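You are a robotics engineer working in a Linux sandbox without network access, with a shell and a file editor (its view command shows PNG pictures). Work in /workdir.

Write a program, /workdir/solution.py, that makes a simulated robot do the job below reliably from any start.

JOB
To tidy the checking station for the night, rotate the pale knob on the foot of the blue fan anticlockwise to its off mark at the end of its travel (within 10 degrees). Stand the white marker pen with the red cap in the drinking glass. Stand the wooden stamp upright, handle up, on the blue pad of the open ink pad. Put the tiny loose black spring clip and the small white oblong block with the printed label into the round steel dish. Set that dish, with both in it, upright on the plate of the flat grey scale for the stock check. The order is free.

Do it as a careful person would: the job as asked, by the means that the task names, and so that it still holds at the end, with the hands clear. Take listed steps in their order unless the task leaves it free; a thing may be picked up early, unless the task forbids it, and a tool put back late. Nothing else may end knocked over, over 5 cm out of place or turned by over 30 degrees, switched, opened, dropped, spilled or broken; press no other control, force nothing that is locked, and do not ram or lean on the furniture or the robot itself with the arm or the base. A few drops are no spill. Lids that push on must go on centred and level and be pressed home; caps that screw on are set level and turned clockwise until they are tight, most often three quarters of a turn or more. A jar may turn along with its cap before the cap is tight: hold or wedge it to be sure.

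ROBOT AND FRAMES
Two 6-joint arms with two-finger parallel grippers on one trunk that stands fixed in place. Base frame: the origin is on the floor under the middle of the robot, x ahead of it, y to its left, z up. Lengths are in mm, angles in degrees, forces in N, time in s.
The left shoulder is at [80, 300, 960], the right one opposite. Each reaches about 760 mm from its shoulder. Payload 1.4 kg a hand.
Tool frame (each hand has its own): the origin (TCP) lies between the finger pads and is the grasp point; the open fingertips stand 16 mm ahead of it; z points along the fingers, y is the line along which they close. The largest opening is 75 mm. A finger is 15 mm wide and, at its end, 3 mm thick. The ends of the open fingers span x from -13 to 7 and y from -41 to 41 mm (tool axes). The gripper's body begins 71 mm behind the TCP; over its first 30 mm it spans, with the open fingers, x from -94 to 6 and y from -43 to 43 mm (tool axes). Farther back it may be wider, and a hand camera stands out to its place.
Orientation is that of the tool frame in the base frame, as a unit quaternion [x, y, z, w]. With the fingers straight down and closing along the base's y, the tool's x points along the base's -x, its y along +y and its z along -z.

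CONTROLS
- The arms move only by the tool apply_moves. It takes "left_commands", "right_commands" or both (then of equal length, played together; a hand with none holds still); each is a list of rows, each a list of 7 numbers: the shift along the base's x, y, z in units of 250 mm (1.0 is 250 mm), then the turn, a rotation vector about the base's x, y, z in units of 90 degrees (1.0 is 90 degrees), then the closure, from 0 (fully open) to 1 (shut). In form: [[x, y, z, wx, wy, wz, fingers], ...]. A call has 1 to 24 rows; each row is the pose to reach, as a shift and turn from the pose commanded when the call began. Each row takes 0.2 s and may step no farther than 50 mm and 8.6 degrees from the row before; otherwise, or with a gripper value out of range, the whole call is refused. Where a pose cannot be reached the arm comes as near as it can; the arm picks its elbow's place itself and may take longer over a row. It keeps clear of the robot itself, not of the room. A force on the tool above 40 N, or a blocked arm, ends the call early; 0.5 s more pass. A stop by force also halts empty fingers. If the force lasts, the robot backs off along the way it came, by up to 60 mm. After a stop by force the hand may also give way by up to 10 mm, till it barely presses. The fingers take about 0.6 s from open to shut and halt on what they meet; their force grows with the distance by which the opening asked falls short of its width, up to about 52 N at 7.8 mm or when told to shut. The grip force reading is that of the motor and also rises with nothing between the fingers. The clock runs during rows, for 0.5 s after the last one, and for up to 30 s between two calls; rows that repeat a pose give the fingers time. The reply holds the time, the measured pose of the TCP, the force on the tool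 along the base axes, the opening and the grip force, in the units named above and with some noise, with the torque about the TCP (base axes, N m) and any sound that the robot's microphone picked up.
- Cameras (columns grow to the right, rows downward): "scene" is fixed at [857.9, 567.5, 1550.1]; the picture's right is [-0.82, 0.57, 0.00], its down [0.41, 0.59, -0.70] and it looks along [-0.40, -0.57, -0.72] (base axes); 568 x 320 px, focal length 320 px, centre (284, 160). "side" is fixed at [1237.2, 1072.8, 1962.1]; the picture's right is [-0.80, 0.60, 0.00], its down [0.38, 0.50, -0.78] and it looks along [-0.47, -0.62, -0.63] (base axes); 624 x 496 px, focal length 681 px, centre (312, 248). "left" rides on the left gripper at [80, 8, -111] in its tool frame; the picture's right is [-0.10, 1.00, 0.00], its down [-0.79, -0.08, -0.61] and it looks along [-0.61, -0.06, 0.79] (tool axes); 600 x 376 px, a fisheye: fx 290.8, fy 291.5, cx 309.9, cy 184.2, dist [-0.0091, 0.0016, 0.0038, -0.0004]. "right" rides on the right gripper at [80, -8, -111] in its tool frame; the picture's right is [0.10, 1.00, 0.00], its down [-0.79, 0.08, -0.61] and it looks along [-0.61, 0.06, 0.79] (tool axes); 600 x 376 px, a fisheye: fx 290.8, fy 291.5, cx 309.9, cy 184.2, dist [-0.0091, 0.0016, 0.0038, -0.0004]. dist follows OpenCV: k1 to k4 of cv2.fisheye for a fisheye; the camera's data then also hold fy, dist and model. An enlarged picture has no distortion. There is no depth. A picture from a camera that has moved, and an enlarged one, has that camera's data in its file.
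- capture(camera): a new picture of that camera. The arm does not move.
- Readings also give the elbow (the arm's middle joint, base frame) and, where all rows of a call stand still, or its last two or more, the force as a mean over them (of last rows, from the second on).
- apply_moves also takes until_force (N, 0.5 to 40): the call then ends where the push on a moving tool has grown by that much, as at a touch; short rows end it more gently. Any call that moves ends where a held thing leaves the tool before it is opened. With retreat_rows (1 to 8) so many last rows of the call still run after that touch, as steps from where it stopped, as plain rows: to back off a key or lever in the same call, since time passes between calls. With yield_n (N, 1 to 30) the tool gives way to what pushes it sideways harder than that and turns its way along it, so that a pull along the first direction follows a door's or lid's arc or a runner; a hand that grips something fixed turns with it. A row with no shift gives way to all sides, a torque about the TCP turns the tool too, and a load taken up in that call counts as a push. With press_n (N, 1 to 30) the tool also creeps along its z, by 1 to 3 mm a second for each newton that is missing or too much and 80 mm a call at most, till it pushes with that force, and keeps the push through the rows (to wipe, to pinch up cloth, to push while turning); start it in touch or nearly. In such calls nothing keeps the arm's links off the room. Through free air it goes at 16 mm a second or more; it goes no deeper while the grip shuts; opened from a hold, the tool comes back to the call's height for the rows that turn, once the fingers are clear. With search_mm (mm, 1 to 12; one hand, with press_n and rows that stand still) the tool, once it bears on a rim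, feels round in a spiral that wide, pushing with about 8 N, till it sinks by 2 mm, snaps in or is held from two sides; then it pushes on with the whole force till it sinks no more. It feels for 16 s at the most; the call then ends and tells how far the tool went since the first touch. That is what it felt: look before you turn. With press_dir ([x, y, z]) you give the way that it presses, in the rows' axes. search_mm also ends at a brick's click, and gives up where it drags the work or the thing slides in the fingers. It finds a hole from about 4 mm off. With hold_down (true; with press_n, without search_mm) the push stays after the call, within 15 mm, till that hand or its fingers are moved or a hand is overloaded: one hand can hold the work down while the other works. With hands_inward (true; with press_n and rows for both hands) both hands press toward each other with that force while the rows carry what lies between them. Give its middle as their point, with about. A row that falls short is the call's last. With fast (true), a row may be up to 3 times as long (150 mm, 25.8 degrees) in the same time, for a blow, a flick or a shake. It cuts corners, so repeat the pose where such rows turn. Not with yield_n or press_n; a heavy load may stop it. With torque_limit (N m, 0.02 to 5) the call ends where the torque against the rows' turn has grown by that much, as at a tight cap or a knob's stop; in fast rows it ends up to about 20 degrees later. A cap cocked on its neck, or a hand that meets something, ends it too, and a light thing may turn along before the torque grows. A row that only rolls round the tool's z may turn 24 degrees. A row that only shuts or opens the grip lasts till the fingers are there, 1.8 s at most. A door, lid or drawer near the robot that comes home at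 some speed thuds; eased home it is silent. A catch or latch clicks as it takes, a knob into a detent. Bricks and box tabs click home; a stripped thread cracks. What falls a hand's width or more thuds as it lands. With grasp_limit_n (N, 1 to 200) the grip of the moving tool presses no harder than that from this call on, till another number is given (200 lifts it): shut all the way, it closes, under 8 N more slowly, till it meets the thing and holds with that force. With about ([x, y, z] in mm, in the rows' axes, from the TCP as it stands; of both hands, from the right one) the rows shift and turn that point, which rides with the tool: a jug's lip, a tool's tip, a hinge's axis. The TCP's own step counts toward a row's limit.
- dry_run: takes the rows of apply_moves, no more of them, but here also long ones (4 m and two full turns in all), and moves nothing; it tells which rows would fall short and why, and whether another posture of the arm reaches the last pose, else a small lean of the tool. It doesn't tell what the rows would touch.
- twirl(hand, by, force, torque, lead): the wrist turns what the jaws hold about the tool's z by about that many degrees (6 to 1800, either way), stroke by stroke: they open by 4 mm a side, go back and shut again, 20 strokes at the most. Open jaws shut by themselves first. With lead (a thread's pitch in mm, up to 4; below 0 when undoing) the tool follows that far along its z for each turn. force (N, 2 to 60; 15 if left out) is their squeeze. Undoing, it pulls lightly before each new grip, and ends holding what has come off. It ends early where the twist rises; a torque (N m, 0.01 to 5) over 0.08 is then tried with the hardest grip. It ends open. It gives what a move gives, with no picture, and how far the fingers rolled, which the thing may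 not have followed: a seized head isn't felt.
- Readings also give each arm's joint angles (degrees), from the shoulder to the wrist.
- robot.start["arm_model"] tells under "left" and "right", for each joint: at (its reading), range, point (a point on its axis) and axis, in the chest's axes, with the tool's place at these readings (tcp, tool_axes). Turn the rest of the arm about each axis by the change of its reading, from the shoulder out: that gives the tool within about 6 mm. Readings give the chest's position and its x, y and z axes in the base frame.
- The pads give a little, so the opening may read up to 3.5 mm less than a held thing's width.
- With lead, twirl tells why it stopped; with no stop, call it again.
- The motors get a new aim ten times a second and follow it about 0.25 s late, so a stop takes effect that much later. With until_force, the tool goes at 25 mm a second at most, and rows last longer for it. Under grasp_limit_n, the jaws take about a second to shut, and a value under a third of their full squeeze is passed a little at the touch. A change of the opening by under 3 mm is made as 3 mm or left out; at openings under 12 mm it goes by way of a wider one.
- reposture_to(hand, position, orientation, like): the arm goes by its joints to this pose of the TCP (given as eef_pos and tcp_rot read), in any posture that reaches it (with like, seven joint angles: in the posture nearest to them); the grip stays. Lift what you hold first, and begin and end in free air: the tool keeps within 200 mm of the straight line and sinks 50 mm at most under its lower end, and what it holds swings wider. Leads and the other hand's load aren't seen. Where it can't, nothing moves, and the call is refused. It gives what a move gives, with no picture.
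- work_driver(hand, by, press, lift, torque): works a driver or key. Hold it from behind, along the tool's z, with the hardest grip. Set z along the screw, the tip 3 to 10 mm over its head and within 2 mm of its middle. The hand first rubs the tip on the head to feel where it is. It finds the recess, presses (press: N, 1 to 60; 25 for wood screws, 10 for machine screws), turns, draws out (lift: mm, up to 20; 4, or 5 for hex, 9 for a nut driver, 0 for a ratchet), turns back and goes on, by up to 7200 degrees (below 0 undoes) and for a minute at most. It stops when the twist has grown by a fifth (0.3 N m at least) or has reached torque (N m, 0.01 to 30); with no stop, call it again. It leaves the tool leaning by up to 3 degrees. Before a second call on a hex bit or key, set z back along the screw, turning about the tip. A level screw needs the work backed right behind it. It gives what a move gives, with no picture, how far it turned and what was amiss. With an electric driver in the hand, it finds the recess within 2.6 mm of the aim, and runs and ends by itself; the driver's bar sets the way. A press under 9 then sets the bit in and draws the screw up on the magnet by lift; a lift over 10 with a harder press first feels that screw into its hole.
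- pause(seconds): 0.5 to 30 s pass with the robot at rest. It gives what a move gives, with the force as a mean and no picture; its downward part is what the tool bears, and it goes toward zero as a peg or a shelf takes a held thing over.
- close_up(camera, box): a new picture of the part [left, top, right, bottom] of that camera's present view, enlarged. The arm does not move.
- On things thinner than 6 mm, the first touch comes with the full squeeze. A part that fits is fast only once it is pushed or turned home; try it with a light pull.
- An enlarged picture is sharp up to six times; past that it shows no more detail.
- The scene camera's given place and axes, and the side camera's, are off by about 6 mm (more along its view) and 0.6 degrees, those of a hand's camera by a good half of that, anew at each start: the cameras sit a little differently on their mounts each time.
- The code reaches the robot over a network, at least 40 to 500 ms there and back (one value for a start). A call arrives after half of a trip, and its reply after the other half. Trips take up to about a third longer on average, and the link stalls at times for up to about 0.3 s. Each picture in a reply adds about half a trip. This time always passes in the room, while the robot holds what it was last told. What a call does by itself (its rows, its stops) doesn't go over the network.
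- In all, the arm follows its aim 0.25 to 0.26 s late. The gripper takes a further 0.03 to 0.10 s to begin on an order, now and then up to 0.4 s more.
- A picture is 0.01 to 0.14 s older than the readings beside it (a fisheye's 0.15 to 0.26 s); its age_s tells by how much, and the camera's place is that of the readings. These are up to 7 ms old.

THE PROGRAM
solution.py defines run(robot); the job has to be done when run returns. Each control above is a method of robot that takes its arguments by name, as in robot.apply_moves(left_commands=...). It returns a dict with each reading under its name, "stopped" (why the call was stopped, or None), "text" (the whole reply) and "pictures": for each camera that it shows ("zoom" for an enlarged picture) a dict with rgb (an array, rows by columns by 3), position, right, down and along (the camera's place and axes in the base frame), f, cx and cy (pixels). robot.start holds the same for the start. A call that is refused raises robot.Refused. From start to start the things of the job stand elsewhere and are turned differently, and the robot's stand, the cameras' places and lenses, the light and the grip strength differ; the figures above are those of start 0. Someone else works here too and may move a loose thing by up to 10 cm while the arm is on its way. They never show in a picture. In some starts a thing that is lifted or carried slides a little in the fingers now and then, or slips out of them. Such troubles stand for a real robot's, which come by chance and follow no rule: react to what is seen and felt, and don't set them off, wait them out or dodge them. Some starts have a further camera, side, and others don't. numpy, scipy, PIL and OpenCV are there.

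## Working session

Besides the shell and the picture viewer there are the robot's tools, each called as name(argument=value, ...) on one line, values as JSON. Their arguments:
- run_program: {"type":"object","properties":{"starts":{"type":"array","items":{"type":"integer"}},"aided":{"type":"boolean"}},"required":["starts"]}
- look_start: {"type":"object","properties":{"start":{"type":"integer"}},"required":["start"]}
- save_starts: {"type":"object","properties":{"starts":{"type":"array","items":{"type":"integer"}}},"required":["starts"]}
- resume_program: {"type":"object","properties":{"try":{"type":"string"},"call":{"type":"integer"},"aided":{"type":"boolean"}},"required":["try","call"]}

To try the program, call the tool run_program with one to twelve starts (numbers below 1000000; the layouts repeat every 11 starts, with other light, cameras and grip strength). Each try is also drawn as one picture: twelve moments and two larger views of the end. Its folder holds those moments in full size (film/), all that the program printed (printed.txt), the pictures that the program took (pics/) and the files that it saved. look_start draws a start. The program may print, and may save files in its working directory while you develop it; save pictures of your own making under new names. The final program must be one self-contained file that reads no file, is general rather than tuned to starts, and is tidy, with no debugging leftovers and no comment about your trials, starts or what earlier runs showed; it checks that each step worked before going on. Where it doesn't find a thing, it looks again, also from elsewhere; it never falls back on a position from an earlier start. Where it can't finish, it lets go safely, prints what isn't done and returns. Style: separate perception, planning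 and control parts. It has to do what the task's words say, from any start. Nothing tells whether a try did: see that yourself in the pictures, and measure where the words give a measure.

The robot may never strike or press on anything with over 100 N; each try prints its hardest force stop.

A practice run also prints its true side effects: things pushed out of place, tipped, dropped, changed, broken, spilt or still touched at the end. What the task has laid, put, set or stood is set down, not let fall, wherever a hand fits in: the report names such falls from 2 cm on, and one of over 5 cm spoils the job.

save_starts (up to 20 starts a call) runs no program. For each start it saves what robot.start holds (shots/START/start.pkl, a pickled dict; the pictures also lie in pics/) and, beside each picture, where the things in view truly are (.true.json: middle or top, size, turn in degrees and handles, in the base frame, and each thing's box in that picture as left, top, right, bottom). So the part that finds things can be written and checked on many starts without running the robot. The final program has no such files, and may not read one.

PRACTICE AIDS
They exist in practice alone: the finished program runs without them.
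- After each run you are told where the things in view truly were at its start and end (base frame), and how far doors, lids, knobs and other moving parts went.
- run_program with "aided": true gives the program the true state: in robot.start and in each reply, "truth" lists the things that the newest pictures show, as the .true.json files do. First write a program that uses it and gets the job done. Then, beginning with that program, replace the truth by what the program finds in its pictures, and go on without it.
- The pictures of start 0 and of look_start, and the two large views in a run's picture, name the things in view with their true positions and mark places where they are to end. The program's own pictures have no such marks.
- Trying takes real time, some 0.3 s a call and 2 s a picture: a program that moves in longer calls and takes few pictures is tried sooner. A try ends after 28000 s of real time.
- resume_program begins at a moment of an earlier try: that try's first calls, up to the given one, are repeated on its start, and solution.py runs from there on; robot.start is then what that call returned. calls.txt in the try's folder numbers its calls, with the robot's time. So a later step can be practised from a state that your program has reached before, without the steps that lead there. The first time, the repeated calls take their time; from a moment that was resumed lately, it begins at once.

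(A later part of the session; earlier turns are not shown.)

```bash
cd /workdir && python -c "
from PIL import Image, ImageDraw
import glob
ds=sorted(glob.glob('runs/025_start*'))
ims=[]
for d in ds:
    f=sorted(glob.glob(d+'/film/*.png'))[-1]
    im=Image.open(f).convert('RGB'); ImageDraw.Draw(im).text((5,5),d.split('_')[-1],fill=(255,255,0)); ims.append(im)
print(ims[0].size)
w,h=ims[0].size
for k in range(2):
    M=Image.new('RGB',(w*3,h*2))
    for i,im in enumerate(ims[k*6:k*6+6]): M.paste(im.resize((w,h)),((i%3)*w,(i//3)*h))
    M.save(f'/tmp/end025_{k}.png')
"; grep -n -B12 -A12 reposture runs/025_start3011/calls.txt | head -90; ls runs/025_start3011; grep -n "reposture" solution.py
```

```text
(640, 400)
325-325 590.4 s close_up
326-326 594.9 s apply_moves
327-327 595.0 s capture
328-328 596.5 s close_up
329-329 598.9 s apply_moves
330-330 600.0 s apply_moves
331-331 600.2 s capture
332-332 602.0 s close_up
333-333 604.4 s apply_moves
334-334 606.3 s apply_moves
335-335 608.8 s apply_moves
336-336 609.9 s pause
337:337 610.8 s reposture_to
338-338 615.7 s apply_moves
339-339 618.6 s apply_moves
340-340 618.8 s capture
341-341 620.5 s close_up
342-342 623.6 s apply_moves
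343-343 623.7 s capture
344-344 625.5 s close_up
345-345 631.1 s apply_moves
346-346 631.2 s capture
347-347 632.9 s close_up
348-348 635.1 s apply_moves
349-349 635.3 s capture
350-350 637.2 s close_up
351-351 639.6 s apply_moves
352-352 641.5 s apply_moves
353-353 643.7 s apply_moves
354-354 644.9 s pause
355:355 645.7 s reposture_to
356-356 650.6 s apply_moves
357-357 653.5 s apply_moves
358-358 653.6 s capture
359-359 655.5 s close_up
360-360 658.6 s apply_moves
361-361 658.8 s capture
362-362 660.7 s close_up
363-363 666.0 s apply_moves
364-364 666.2 s capture
365-365 667.9 s close_up
366-366 670.1 s apply_moves
367-367 670.3 s capture
calls.txt
film
film.png
pics
printed.txt
solution.py
1782:            self.take(self.robot.reposture_to(hand=self.side, position=reply[self.side + "_eef_pos"],
```

View /tmp/end025_0.png

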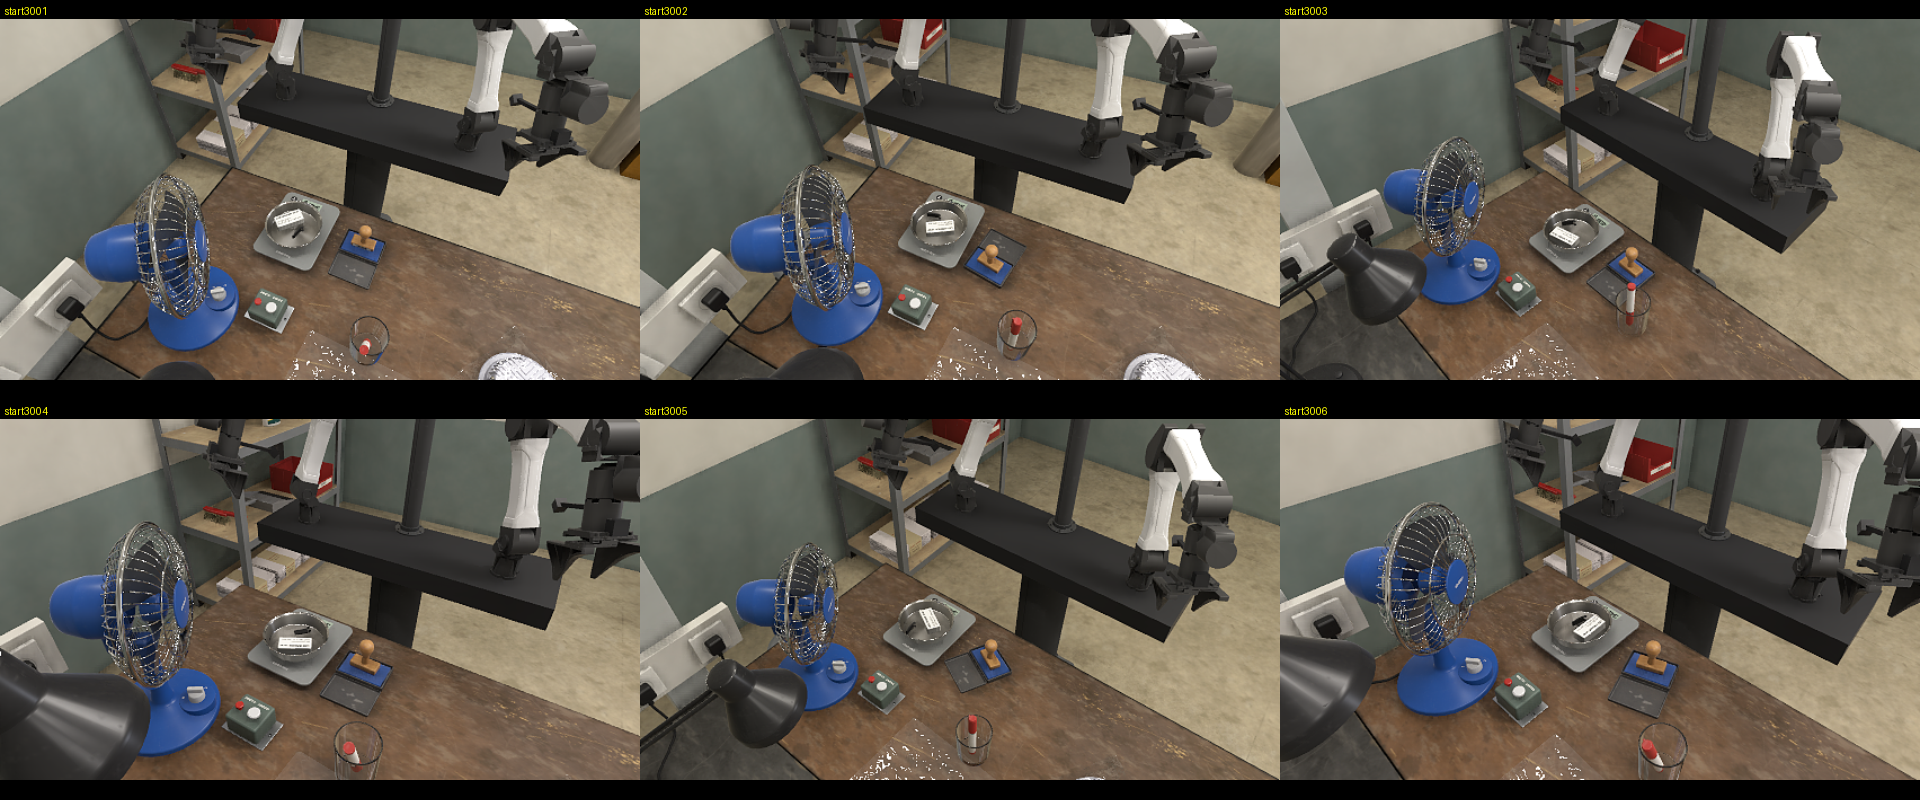

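View /tmp/end025_1.png

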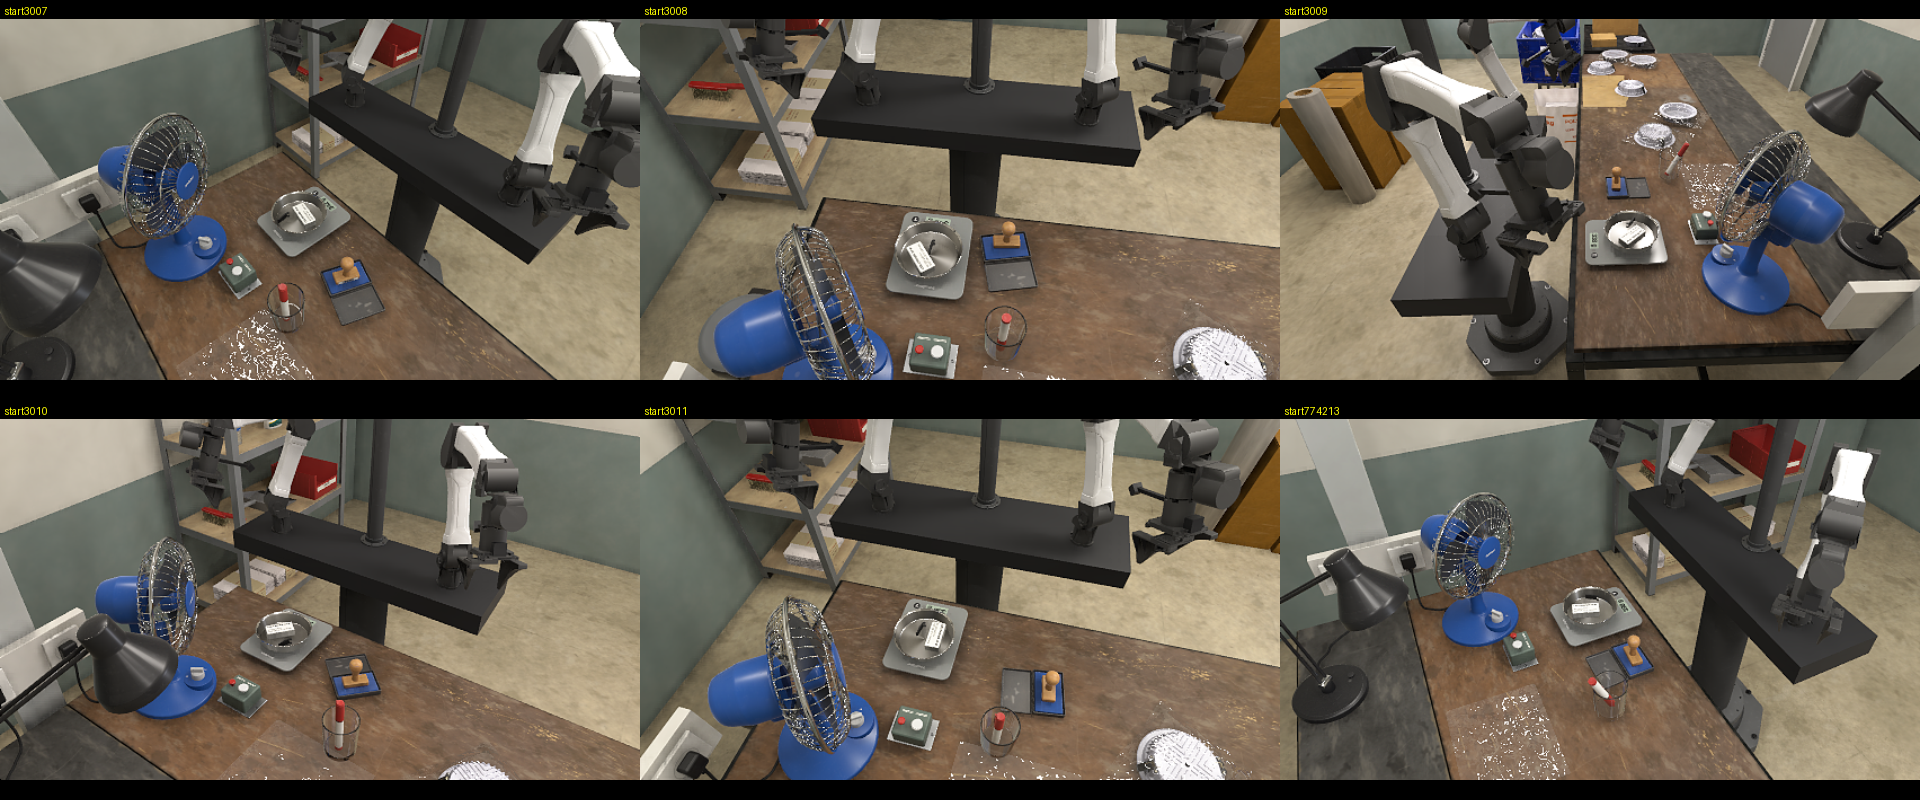

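```bash
cd /workdir && sed -n 1765,1795p solution.py; grep -n "def " solution.py | sed -n '/1[67][0-9][0-9]:/p'; ls runs/025_start3011/film; ls runs/025_start3011/pics | tail -120 | tr '\n' ' '; cmp solution.py runs/025_start3011/solution.py && cmp solution.py runs/024_start200/solution.py && echo same; for d in runs/024_start*; do echo "$d $(grep -c reposture $d/calls.txt)"; done
```

```text
                self.settle(aim, 2, 3)
        return self.pose[2, 3] - target[2, 3]

    def relax(self):
        """Stops pushing, where the arm is."""
        self.force = np.zeros(3)
        self.send(np.tile(self.read_joints, (2, 1)))

    def wait(self):
        self.take(self.robot.pause(seconds=0.5))

    def resume(self):
        """After a stop, gives the motors a known aim again: where the arm is."""
        if self.stopped:
            reply = self.robot.pause(seconds=0.5)
            self.take(reply)
            self.command, self.stopped = self.read_pose, False
            self.take(self.robot.reposture_to(hand=self.side, position=reply[self.side + "_eef_pos"],
                                              orientation=reply[self.side + "_tcp_rot"],
                                              like=reply[self.side + "_joint angles"]))

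    def fingers(self, opening, force=None, steps=1):
        """Opens or shuts the fingers with the arm at rest."""
        closure = 1 - opening / FULL_OPENING
        closures = np.r_[np.linspace(1 - self.opening / FULL_OPENING, closure, steps + 1)[1:], closure]
        options = {"grasp_limit_n": force} if force else {}
        self.send(np.tile(self.nominal.solve(self.command)[0], (len(closures), 1)), closures.clip(0, 1), **options)

    def holds(self, width):
        """Whether the shut fingers have something of about a width between them."""
        return max(width - 7, 0.9) < self.opening < width + 6
1629:    def __init__(self, robot, side):
1645:    def take(self, reply):
1656:    def joints(self):
1660:    def pose(self):
1664:    def load(self):
1667:    def solve(self, poses):
1675:    def leads(self, joints):
1681:    def send(self, aims, closures=None, **options):
1704:    def paced(self, path, speed):
1716:    def follow(self, path, speed=40.0, opening=None, rest=1):
1730:    def line(self, target, speed=20.0, **options):
1737:    def creep(self, target, ways):
1743:    def settle(self, target, tolerance=1.4, tries=4):
1752:    def lower(self, target, deepest):
1768:    def relax(self):
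1773:    def wait(self):
1776:    def resume(self):
1786:    def fingers(self, opening, force=None, steps=1):
1793:    def holds(self, width):
00_0s.png
01_24s.png
02_87s.png
03_112s.png
04_145s.png
05_186s.png
06_246s.png
07_322s.png
08_418s.png
09_530s.png
10_689s.png
11_813s.png
342_zoom.json 342_zoom.png 354_left.json 354_left.png 355_zoom.json 355_zoom.png 357_left.json 357_left.png 358_zoom.json 358_zoom.png 360_left.json 360_left.png 361_zoom.json 361_zoom.png 364_left.json 364_left.png 365_zoom.json 365_zoom.png 367_left.json 367_left.png 368_zoom.json 368_zoom.png 371_left.json 371_left.png 372_zoom.json 372_zoom.png 380_left.json 380_left.png 381_zoom.json 381_zoom.png 384_left.json 384_left.png 385_zoom.json 385_zoom.png 387_left.json 387_left.png 388_zoom.json 388_zoom.png 390_left.json 390_left.png 391_zoom.json 391_zoom.png 400_left.json 400_left.png 401_zoom.json 401_zoom.png 403_left.json 403_left.png 404_zoom.json 404_zoom.png 406_left.json 406_left.png 407_zoom.json 407_zoom.png 409_left.json 409_left.png 410_zoom.json 410_zoom.png 414_left.json 414_left.png 415_zoom.json 415_zoom.png 416_zoom.json 416_zoom.png 421_left.json 421_left.png 422_zoom.json 422_zoom.png 423_zoom.json 423_zoom.png 424_left.json 424_left.png 425_zoom.json 425_zoom.png 426_zoom.json 426_zoom.png 441_left.json 441_left.png 442_zoom.json 442_zoom.png 446_left.json 446_left.png 447_zoom.json 447_zoom.png 452_right.json 452_right.png 453_zoom.json 453_zoom.png 456_right.json 456_right.png 457_zoom.json 457_zoom.png 459_right.json 459_right.png 460_zoom.json 460_zoom.png 463_right.json 463_right.png 464_zoom.json 464_zoom.png 466_right.json 466_right.png 467_zoom.json 467_zoom.png 469_right.json 469_right.png 470_zoom.json 470_zoom.png 473_left.json 473_left.png 474_zoom.json 474_zoom.png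 476_left.json 476_left.png 477_zoom.json 477_zoom.png 480_left.json 480_left.png 481_zoom.json 481_zoom.png same
runs/024_start200 0
runs/024_start201 0
runs/024_start202 0
runs/024_start203 0
runs/024_start204 0
runs/024_start205 0
runs/024_start206 0
runs/024_start207 0
runs/024_start208 0
runs/024_start209 0
runs/024_start210 0
runs/024_start211 0
```

View /workdir/runs/025_start3011/film.png

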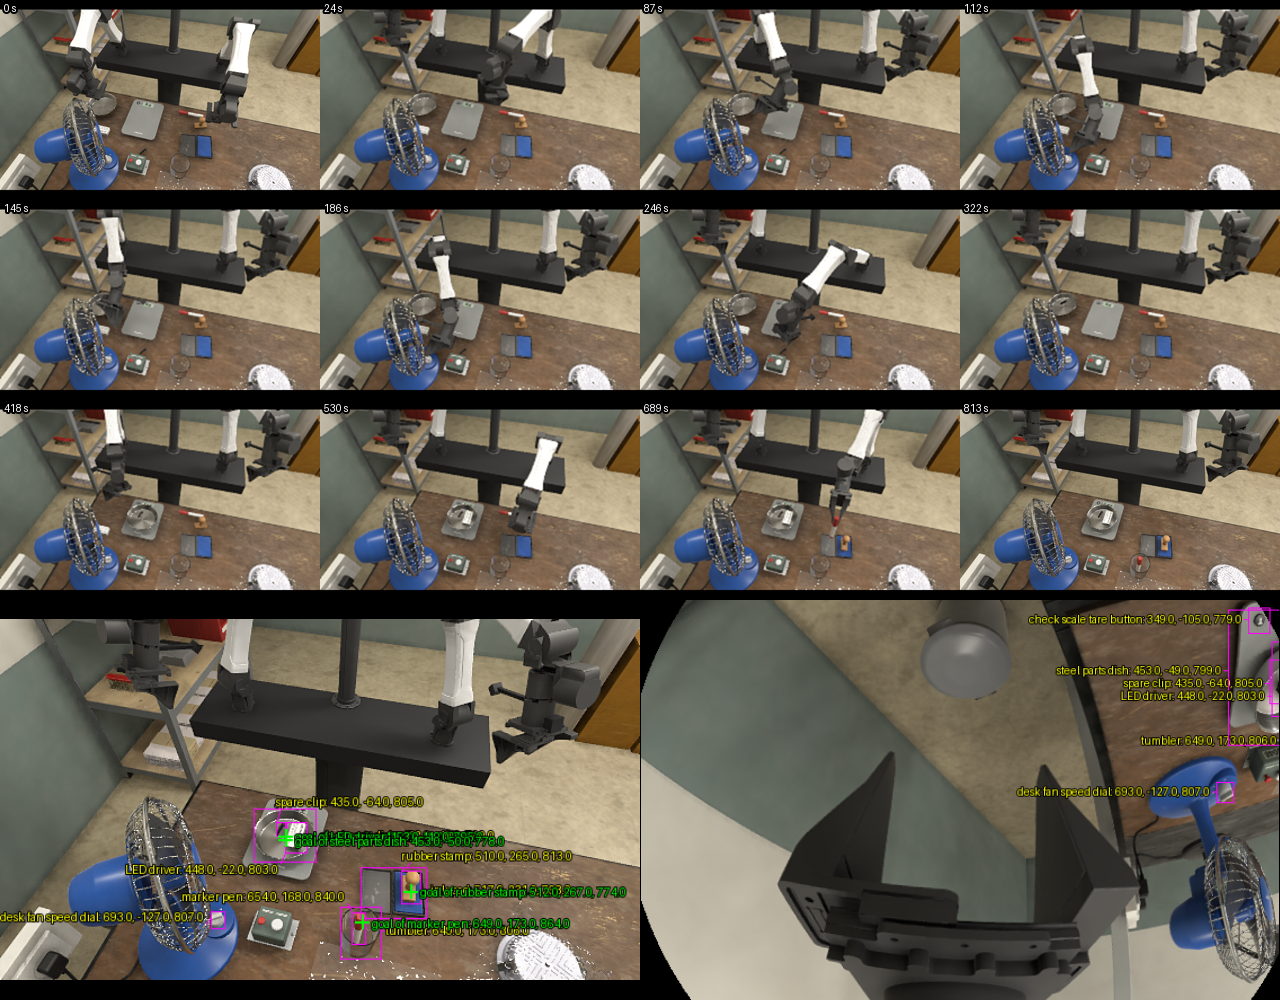

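```bash
cd /workdir && sed -n 1640,1703p solution.py; sed -n 305,385p runs/025_start3011/calls.txt | tr '\n' ';'; echo; cat runs/025_start3011/pics/354_left.json; python -c "
from PIL import Image, ImageDraw
import glob,json,os
fs=[f for f in sorted(glob.glob('runs/025_start3011/pics/*_left.png')) if 330<=int(os.path.basename(f)[:3])<=416]
print([os.path.basename(f) for f in fs])
w,h=480,301
n=len(fs); cols=4; rows=(n+cols-1)//cols
M=Image.new('RGB',(w*cols,h*rows))
for i,f in enumerate(fs):
    im=Image.open(f).convert('RGB').resize((w,h)); ImageDraw.Draw(im).text((5,5),os.path.basename(f),fill=(255,255,0)); M.paste(im,((i%cols)*w,(i//cols)*h))
M.save('/tmp/p3011.png')
"
```

```text
        self.force = np.zeros(3)
        self.grasp = None
        self.way_out = None
        self.stopped = False

    def take(self, reply):
        """Notes the readings in a reply."""
        self.read_pose = shift(reply[self.side + "_eef_pos"])
        self.read_pose[:3, :3] = Rotation.from_quat(reply[self.side + "_tcp_rot"]).as_matrix()
        joints = self.nominal.solve(self.read_pose)[0]
        if self.read_joints is not None:
            self.drift = np.clip(self.drift + (joints - self.read_joints) / (0.15 * DEG), -1, 1)
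        self.read_joints = joints
        self.opening = reply[self.side + "_width"]

    @property
    def joints(self):
        return self.read_joints + self.errors.deviation(self.read_joints, self.drift)

    @property
    def pose(self):
        return self.chain.forward(self.joints)

    @property
    def load(self):
        return self.grasp.load if self.grasp else None

    def solve(self, poses):
        """True joint angles for tool poses, and the room to the limits, which hold for the angles as read."""
        joints, room = self.chain.solve(poses)
        read = joints - self.errors.deviation(self.chain.SQUARE, 0.0)
        limits = self.chain.limits
        to_limits = np.minimum(read - limits[:, 0], limits[:, 1] - read).min(-1)
        return joints, np.minimum(np.minimum(room + 2 * DEG, to_limits), (read[..., 2] - 24 * DEG) / 2)

    def leads(self, joints):
        """How much farther the joints have to be aimed: to bear the load, and to overcome friction."""
        point = apply(self.chain.forward(joints), (self.load.middle if self.load else PAD_SPOT)[None])[..., 0, :]
        work, weight = self.force @ self.chain.jacobian(joints, point)[..., :3, :] / 1000, self.nominal.weight(joints)
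        return (work - 0.015 * weight) / self.STIFFNESS, self.FRICTION + self.GEAR_LOSS * np.abs(work - weight)

    def send(self, aims, closures=None, **options):
        """Plays rows that aim the motors at the given joint angles."""
        lowest, highest = self.chain.limits.T
        poses = self.nominal.forward(np.clip(aims, lowest + 0.5 * DEG, highest - 0.5 * DEG))
        closures = np.full(len(poses), self.closure) if closures is None else closures
        rows, last = [], self.command
        for pose, closure in zip(poses, closures):
            size = max(np.linalg.norm(pose[:3, 3] - last[:3, 3]) / 48,
                       np.linalg.norm(rotation_between(last, pose)) / (8.3 * DEG))
            rows.extend((step, closure) for step in between(last, pose, np.linspace(0, 1, int(size) + 2)[1:]))
            last = pose
        for first in range(0, len(rows), 24):
            part = rows[first:first + 24]
            commands = [[*map(float, (pose[:3, 3] - self.command[:3, 3]) / 250),
                         *map(float, rotation_between(self.command, pose) / (np.pi / 2)), float(closure)]
                        for pose, closure in part]
            reply = self.robot.apply_moves(**{self.side + "_commands": commands}, **options)
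            self.take(reply)
            self.command, self.closure = part[-1]
            if reply["stopped"]:
                self.command, self.stopped = self.read_pose, True
                raise Trouble(f"the {self.side} arm was stopped ({reply['stopped']})")

305 554.3 s apply_moves;306 556.2 s apply_moves;307 557.3 s apply_moves;308 559.0 s apply_moves;309 560.6 s apply_moves;310 562.5 s apply_moves;311 563.6 s apply_moves;312 565.7 s apply_moves;313 568.1 s apply_moves;314 570.5 s apply_moves;315 570.6 s capture;316 572.3 s close_up;317 576.1 s apply_moves;318 576.3 s capture;319 577.8 s close_up;320 584.0 s apply_moves;321 584.1 s capture;322 585.8 s close_up;323 588.8 s apply_moves;324 588.9 s capture;325 590.4 s close_up;326 594.9 s apply_moves;327 595.0 s capture;328 596.5 s close_up;329 598.9 s apply_moves;330 600.0 s apply_moves;331 600.2 s capture;332 602.0 s close_up;333 604.4 s apply_moves;334 606.3 s apply_moves;335 608.8 s apply_moves;336 609.9 s pause;337 610.8 s reposture_to;338 615.7 s apply_moves;339 618.6 s apply_moves;340 618.8 s capture;341 620.5 s close_up;342 623.6 s apply_moves;343 623.7 s capture;344 625.5 s close_up;345 631.1 s apply_moves;346 631.2 s capture;347 632.9 s close_up;348 635.1 s apply_moves;349 635.3 s capture;350 637.2 s close_up;351 639.6 s apply_moves;352 641.5 s apply_moves;353 643.7 s apply_moves;354 644.9 s pause;355 645.7 s reposture_to;356 650.6 s apply_moves;357 653.5 s apply_moves;358 653.6 s capture;359 655.5 s close_up;360 658.6 s apply_moves;361 658.8 s capture;362 660.7 s close_up;363 666.0 s apply_moves;364 666.2 s capture;365 667.9 s close_up;366 670.1 s apply_moves;367 670.3 s capture;368 672.1 s close_up;369 674.5 s apply_moves;370 676.5 s apply_moves;371 678.8 s apply_moves;372 679.0 s capture;373 680.8 s close_up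;374 681.0 s close_up;375 684.2 s apply_moves;376 689.5 s apply_moves;377 691.9 s apply_moves;378 692.1 s capture;379 693.4 s close_up;380 693.7 s close_up;381 694.6 s capture;382 696.1 s close_up;383 696.3 s close_up;384 698.2 s apply_moves;385 700.3 s apply_moves;
{"position": [444.0, 174.7, 1009.8], "right": [-0.7591, 0.651, -0.0051], "down": [0.4308, 0.5083, 0.7457], "along": [0.488, 0.5639, -0.6662], "f": 290.8, "cx": 309.9, "cy": 184.2, "fy": 291.5, "dist": [-0.0091, 0.0016, 0.0038, -0.0004], "model": "fisheye", "age_s": 0.2}['333_left.png', '337_left.png', '340_left.png', '354_left.png', '357_left.png', '360_left.png', '364_left.png', '367_left.png', '371_left.png', '380_left.png', '384_left.png', '387_left.png', '390_left.png', '400_left.png', '403_left.png', '406_left.png', '409_left.png', '414_left.png']
```

View /tmp/p3011.png

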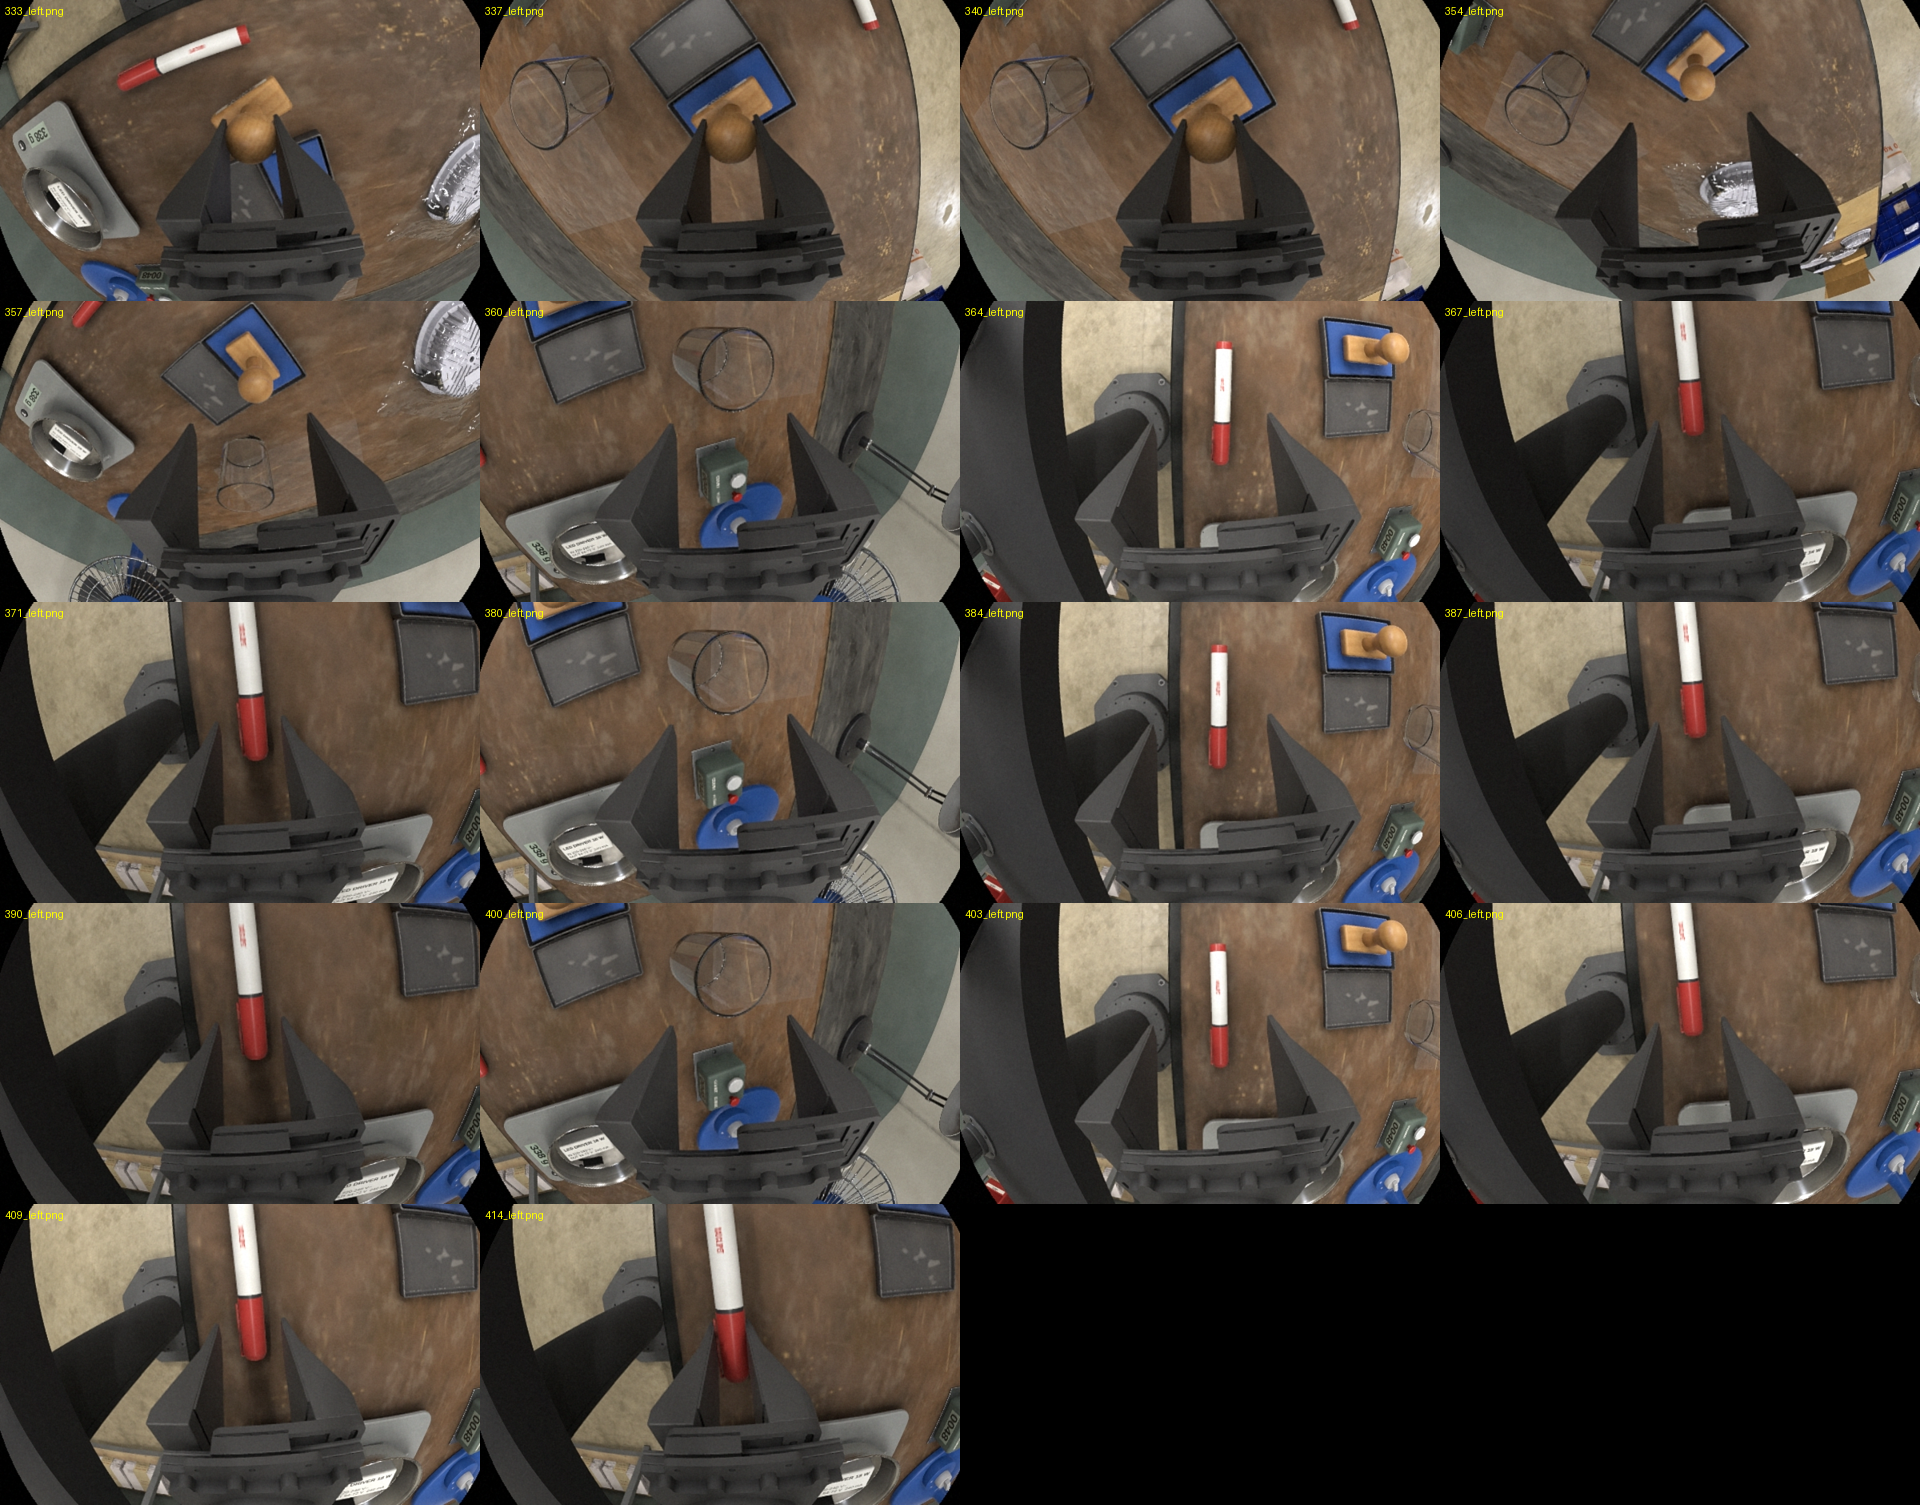

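```bash
cd /workdir && cp solution.py /tmp/solution_final.py && md5sum solution.py && cat > solution.py <<'E'
def run(robot):
    print("stopped:", robot.start.get("stopped"))
    print(robot.start.get("text"))
E
```

```text
611993defe688ecd61294eb284853ddf  solution.py
```

resume_program(try="025_start3011", call=335)

```text
start 3011: the program ran to its end; ended at 609 s after 0 calls; force stops 0; side effects: none; picture: runs/026_start3011/film.png
truly, at the start (base frame, mm): desk fan speed dial middle [693.0, -127.0, 807.0], turned to 80.0 degrees (shut 0.0, open 120.0); marker pen middle [344.0, 185.0, 769.0], turned -89.0 degrees; tumbler middle [649.0, 173.0, 806.0], turned 131.0 degrees; rubber stamp middle [404.0, 238.0, 799.0], turned -71.0 degrees; ink pad top [512.0, 267.0, 774.0], turned -172.0 degrees; spare clip middle [602.0, 0.0, 767.0], turned -90.0 degrees; steel parts dish middle [416.0, -281.0, 781.0], turned -178.0 degrees; LED driver middle [550.0, -230.0, 771.0], turned -90.0 degrees; check scale pan top [453.0, -50.0, 778.0], turned -90.0 degrees; ink pad middle [517.0, 231.0, 768.0], turned -172.0 degrees; check scale tare button middle [349.0, -105.0, 779.0], slid to -0.0 (shut 0.0, open 2.0); check scale middle [435.0, -50.0, 769.0], turned -90.0 degrees; spring clip middle [633.0, 473.0, 783.0], turned to -0.0 degrees (shut 0.0, open 145.0); downlight housing middle [615.0, 550.0, 780.0], turned -77.0 degrees; housing's polybag middle [632.0, 538.0, 775.0]; desk fan middle [733.0, -184.0, 959.0], turned -145.0 degrees
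truly, at the end (base frame, mm): desk fan speed dial middle [693.0, -127.0, 807.0], turned to 0.7 degrees (shut 0.0, open 120.0); marker pen middle [343.0, 177.0, 769.0], turned -89.0 degrees; tumbler middle [649.0, 173.0, 806.0], turned 131.0 degrees; rubber stamp middle [510.0, 265.0, 813.0], turned 6.0 degrees; ink pad top [512.0, 267.0, 774.0], turned -173.0 degrees; spare clip middle [435.0, -64.0, 805.0], turned -69.0 degrees; steel parts dish middle [453.0, -49.0, 799.0], turned -150.0 degrees; LED driver middle [448.0, -22.0, 803.0], turned 1.0 degrees; check scale pan top [453.0, -50.0, 778.0], turned -90.0 degrees; ink pad middle [517.0, 231.0, 768.0], turned -173.0 degrees; check scale middle [435.0, -50.0, 769.0], turned -90.0 degrees; check scale tare button middle [349.0, -105.0, 779.0], slid to -0.0 (shut 0.0, open 2.0); count key middle [676.0, 5.0, 818.0], slid to -0.0 (shut 0.0, open 7.0); clear key middle [676.0, -29.0, 818.0], slid to -0.0 (shut 0.0, open 7.0); spring clip middle [633.0, 473.0, 783.0], turned to -0.0 degrees (shut 0.0, open 145.0); polybag middle [780.0, 224.0, 760.0]
truly, parts that move: desk fan speed dial turns from 0 (shut) to 120 (open) degrees: 80 at the start, 0 to 80 on the way, 0.7 at the end; check scale tare button slides from 0 (shut) to 2 (open) mm: -0 at the start, -0 to -0 on the way, -0 at the end; spring clip turns from 0 (shut) to 145 (open) degrees: -0 at the start, -0 to -0 on the way, -0 at the end; desk fan vanes turns from 0 (shut) to 180 (open) degrees: 26014.7 at the start, 26014.7 to 496202 on the way, 496202 at the end; clear key slides from 0 (shut) to 7 (open) mm: -0 at the start, -0 to -0 on the way, -0 at the end; count key slides from 0 (shut) to 7 (open) mm: -0 at the start, -0 to -0 on the way,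 -0 at the end; spring clip turns from 0 (shut) to 145 (open) degrees: -0 at the start, -0 to -0 on the way, -0 at the end; spring clip turns from 0 (shut) to 145 (open) degrees: -0 at the start, -0 to -0 on the way, -0 at the end
stopped: stopped in row 8 (left hand): the held thing left the tool; the commanded pose is now the measured one
time_s: 608.8
left_eef_pos: [342.3, 136.4, 809.3]
left_tcp_rot: [0.701, 0.703, 0.086, -0.08]
left_contact_force: [0.7, -0.9, -1.0]
left_ft_torque: [-0.01, -0.01, 0.01]
left_width: 0.0
left_grasp_force: 44.7
left_joint angles: [41.1, 35.8, 0.0, 101.7, 51.1, 100.4, -48.0]
left_elbow: [192.1, 184.9, 1173.9]
right_eef_pos: [243.8, -434.6, 1004.1]
right_tcp_rot: [0.301, 0.932, -0.044, 0.196]
right_contact_force: [0.5, 0.3, -0.5]
right_ft_torque: [0.01, 0.03, 0.0]
right_width: 74.9
right_grasp_force: 0.2
right_joint angles: [-38.1, -21.1, 0.0, 116.7, 61.5, 87.0, -1.7]
right_elbow: [1.1, -253.8, 1206.0]
left joints allow a turn about the tool's z of: [70.0, -170.0]
chest position: [-0.1, -0.1, 960.1]
chest axes: [[1.0, 0.0, 0.0], [0.0, 1.0, 0.0], [0.0, 0.0, 1.0]]
stopped in row 8 (left hand): the held thing left the tool; the commanded pose is now the measured one
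```

resume_program(try="025_start3011", call=353)

```text
start 3011: the program ran to its end; ended at 644 s after 0 calls; force stops 0; side effects: marker is still touched; picture: runs/027_start3011/film.png
truly, at the start (base frame, mm): desk fan speed dial middle [693.0, -127.0, 807.0], turned to 80.0 degrees (shut 0.0, open 120.0); marker pen middle [344.0, 185.0, 769.0], turned -89.0 degrees; tumbler middle [649.0, 173.0, 806.0], turned 131.0 degrees; rubber stamp middle [404.0, 238.0, 799.0], turned -71.0 degrees; ink pad top [512.0, 267.0, 774.0], turned -172.0 degrees; spare clip middle [602.0, 0.0, 767.0], turned -90.0 degrees; steel parts dish middle [416.0, -281.0, 781.0], turned -178.0 degrees; LED driver middle [550.0, -230.0, 771.0], turned -90.0 degrees; check scale pan top [453.0, -50.0, 778.0], turned -90.0 degrees; ink pad middle [517.0, 231.0, 768.0], turned -172.0 degrees; check scale tare button middle [349.0, -105.0, 779.0], slid to -0.0 (shut 0.0, open 2.0); check scale middle [435.0, -50.0, 769.0], turned -90.0 degrees; spring clip middle [633.0, 473.0, 783.0], turned to -0.0 degrees (shut 0.0, open 145.0); downlight housing middle [615.0, 550.0, 780.0], turned -77.0 degrees; housing's polybag middle [632.0, 538.0, 775.0]; desk fan middle [733.0, -184.0, 959.0], turned -145.0 degrees
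truly, at the end (base frame, mm): desk fan speed dial middle [693.0, -127.0, 807.0], turned to 0.7 degrees (shut 0.0, open 120.0); marker pen middle [344.0, 172.0, 799.0], turned -89.0 degrees; tumbler middle [649.0, 173.0, 806.0], turned 131.0 degrees; rubber stamp middle [510.0, 265.0, 813.0], turned 6.0 degrees; ink pad top [512.0, 267.0, 774.0], turned -173.0 degrees; spare clip middle [435.0, -64.0, 805.0], turned -69.0 degrees; steel parts dish middle [453.0, -49.0, 799.0], turned -150.0 degrees; LED driver middle [448.0, -22.0, 803.0], turned 1.0 degrees; check scale pan top [453.0, -50.0, 778.0], turned -90.0 degrees; ink pad middle [517.0, 231.0, 768.0], turned -173.0 degrees; check scale middle [435.0, -50.0, 769.0], turned -90.0 degrees; check scale tare button middle [349.0, -105.0, 779.0], slid to -0.0 (shut 0.0, open 2.0); count key middle [676.0, 5.0, 818.0], slid to -0.0 (shut 0.0, open 7.0); clear key middle [676.0, -29.0, 818.0], slid to -0.0 (shut 0.0, open 7.0); spring clip middle [633.0, 473.0, 783.0], turned to -0.0 degrees (shut 0.0, open 145.0); polybag middle [780.0, 224.0, 760.0]
truly, parts that move: desk fan speed dial turns from 0 (shut) to 120 (open) degrees: 80 at the start, 0.7 to 80 on the way, 0.7 at the end; check scale tare button slides from 0 (shut) to 2 (open) mm: -0 at the start, -0 to -0 on the way, -0 at the end; spring clip turns from 0 (shut) to 145 (open) degrees: -0 at the start, -0 to -0 on the way, -0 at the end; count key slides from 0 (shut) to 7 (open) mm: -0 at the start, -0 to -0 on the way, -0 at the end; clear key slides from 0 (shut) to 7 (open) mm: -0 at the start, -0 to -0 on the way, -0 at the end; desk fan vanes turns from 0 (shut) to 180 (open) degrees: 496202 at the start, 496202 to 496202 on the way, 496202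 at the end
stopped: None
time_s: 644.0
left_eef_pos: [341.1, 129.5, 808.1]
left_tcp_rot: [0.699, 0.705, 0.086, -0.081]
left_contact_force: [1.0, -0.6, -3.3]
left_ft_torque: [-0.06, -0.03, -0.03]
left_width: 19.1
left_grasp_force: 33.2
left_joint angles: [42.0, 36.8, 0.0, 100.3, 51.8, 100.3, -46.6]
left_elbow: [193.1, 180.9, 1170.9]
right_eef_pos: [243.8, -434.7, 1004.1]
right_tcp_rot: [0.301, 0.932, -0.043, 0.196]
right_contact_force: [0.5, 0.2, -0.5]
right_ft_torque: [0.01, 0.03, 0.0]
right_width: 74.9
right_grasp_force: 0.2
right_joint angles: [-38.1, -21.1, 0.0, 116.7, 61.5, 86.9, -1.7]
right_elbow: [1.1, -253.8, 1206.0]
left joints allow a turn about the tool's z of: [70.0, -170.0]
chest position: [-0.1, -0.1, 960.1]
chest axes: [[1.0, 0.0, 0.0], [0.0, 1.0, 0.0], [0.0, 0.0, 1.0]]
```

```bash
cd /workdir && cp /tmp/solution_final.py solution.py && md5sum solution.py && cmp solution.py runs/025_start3011/solution.py && echo restored; grep -n -i "attempt\|range([2-9])" solution.py | tail -30; grep -n "def .*pen" solution.py; echo; for d in runs/*; do n=$(grep -c reposture $d/calls.txt 2>/dev/null); [ "$n" != "0" ] && [ -n "$n" ] && echo "$d $n"; done | tail -50; python -c "
from PIL import Image
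ims=[Image.open('runs/025_start3011/pics/'+n).convert('RGB') for n in ['415_zoom.png','416_zoom.png','410_zoom.png']]
print([i.size for i in ims])
h=520
ims=[i.resize((int(i.width*h/i.height),h)) for i in ims]
M=Image.new('RGB',(sum(i.width for i in ims),h)); x=0
for i in ims: M.paste(i,(x,0)); x+=i.width
M.save('/tmp/z3011.png')
"
```

```text
611993defe688ecd61294eb284853ddf  solution.py
restored
391:        for _ in range(5):
588:        at = {station: 6 * i + np.arange(6) for i, station in enumerate(self.stations)}
1821:        for _ in range(3):
1884:    PASSES, ATTEMPTS, TOURS = 4, 4, 4
2001:        for _ in range(3):
2130:        for _ in range(4):
2202:    def attempt(self, step):
2225:                for _ in range(self.ATTEMPTS):
2226:                    if self.attempt(step):
2234:            for _ in range(2):
210:def gripper_slices(opening):
218:def finger_points(opening, reach=-75):
481:def find_fingertips(views, lens, opening):
1192:def pen_on_end(upper_end):
1273:    def gaps(self, hand, joints, opening, load=None, floor=None):
1283:    def cost(self, hand, poses, opening, load=None, floor=None):
1299:def lowest_finger(poses, opening):
1392:def pinch_poses(thing, pinch, floor, opening):
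1599:def plan_route(hand, end, obstacles, opening, load=None):
1716:    def follow(self, path, speed=40.0, opening=None, rest=1):
1786:    def fingers(self, opening, force=None, steps=1):
1903:    def go(self, hand, pose, opening=None):
1910:    def travel(self, hand, pose, opening=None):

runs/010_start104 1
runs/010_start105 1
runs/010_start112 1
runs/012_start101 1
runs/021_start145 1
runs/021_start146 1
runs/021_start147 1
runs/021_start148 1
runs/021_start149 1
runs/021_start150 1
runs/021_start151 1
runs/021_start152 1
runs/021_start153 1
runs/021_start154 1
runs/021_start155 1
runs/021_start156 1
runs/022_start149 1
runs/022_start154 1
runs/022_start155 1
runs/022_start159 1
runs/022_start160 1
runs/022_start164 1
runs/022_start165 1
runs/022_start169 1
runs/022_start170 1
runs/022_start174 1
runs/022_start175 1
runs/022_start179 1
runs/023_start155 1
runs/023_start175 1
runs/023_start180 1
runs/023_start181 2
runs/023_start182 1
runs/023_start183 1
runs/023_start185 1
runs/023_start186 1
runs/023_start187 1
runs/023_start188 1
runs/023_start190 1
runs/023_start191 1
runs/025_start3011 2
runs/027_start3011 1
[(600, 600), (568, 320), (600, 600)]
```

View /tmp/z3011.png

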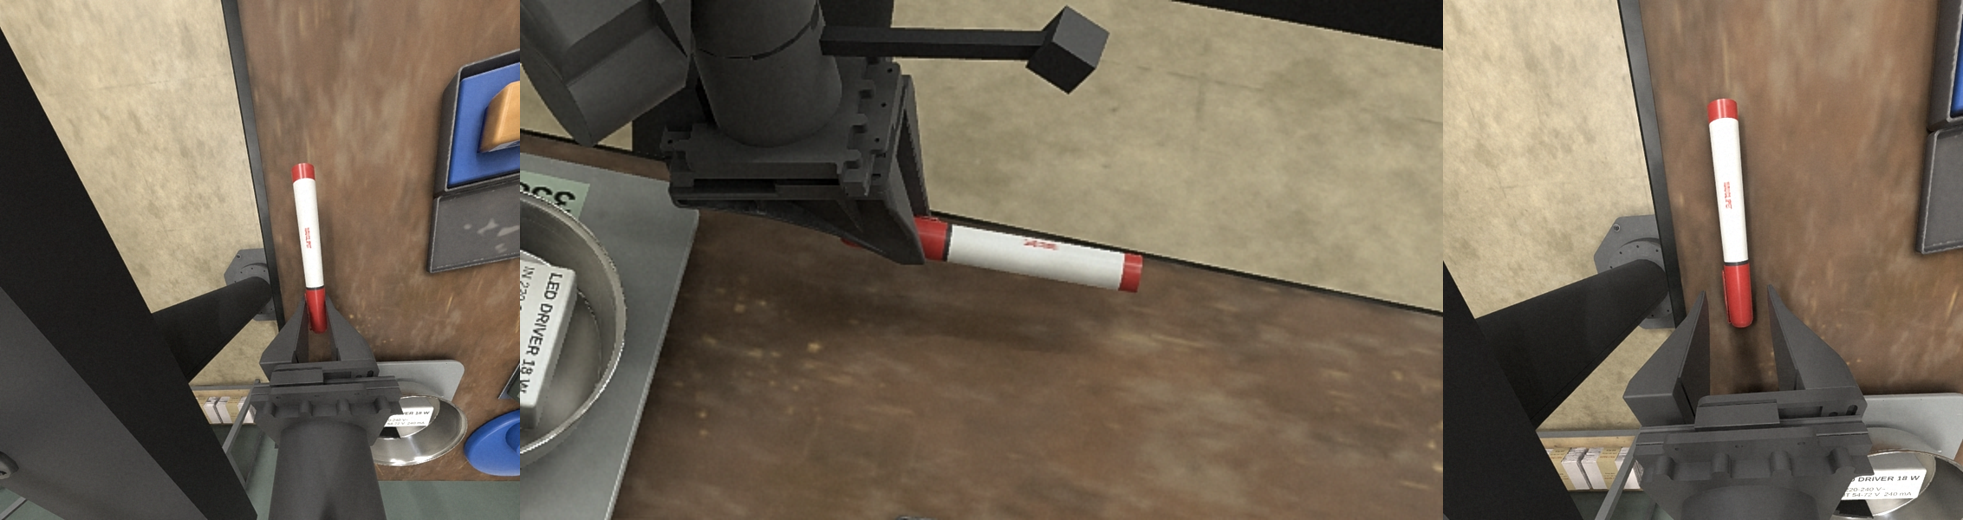

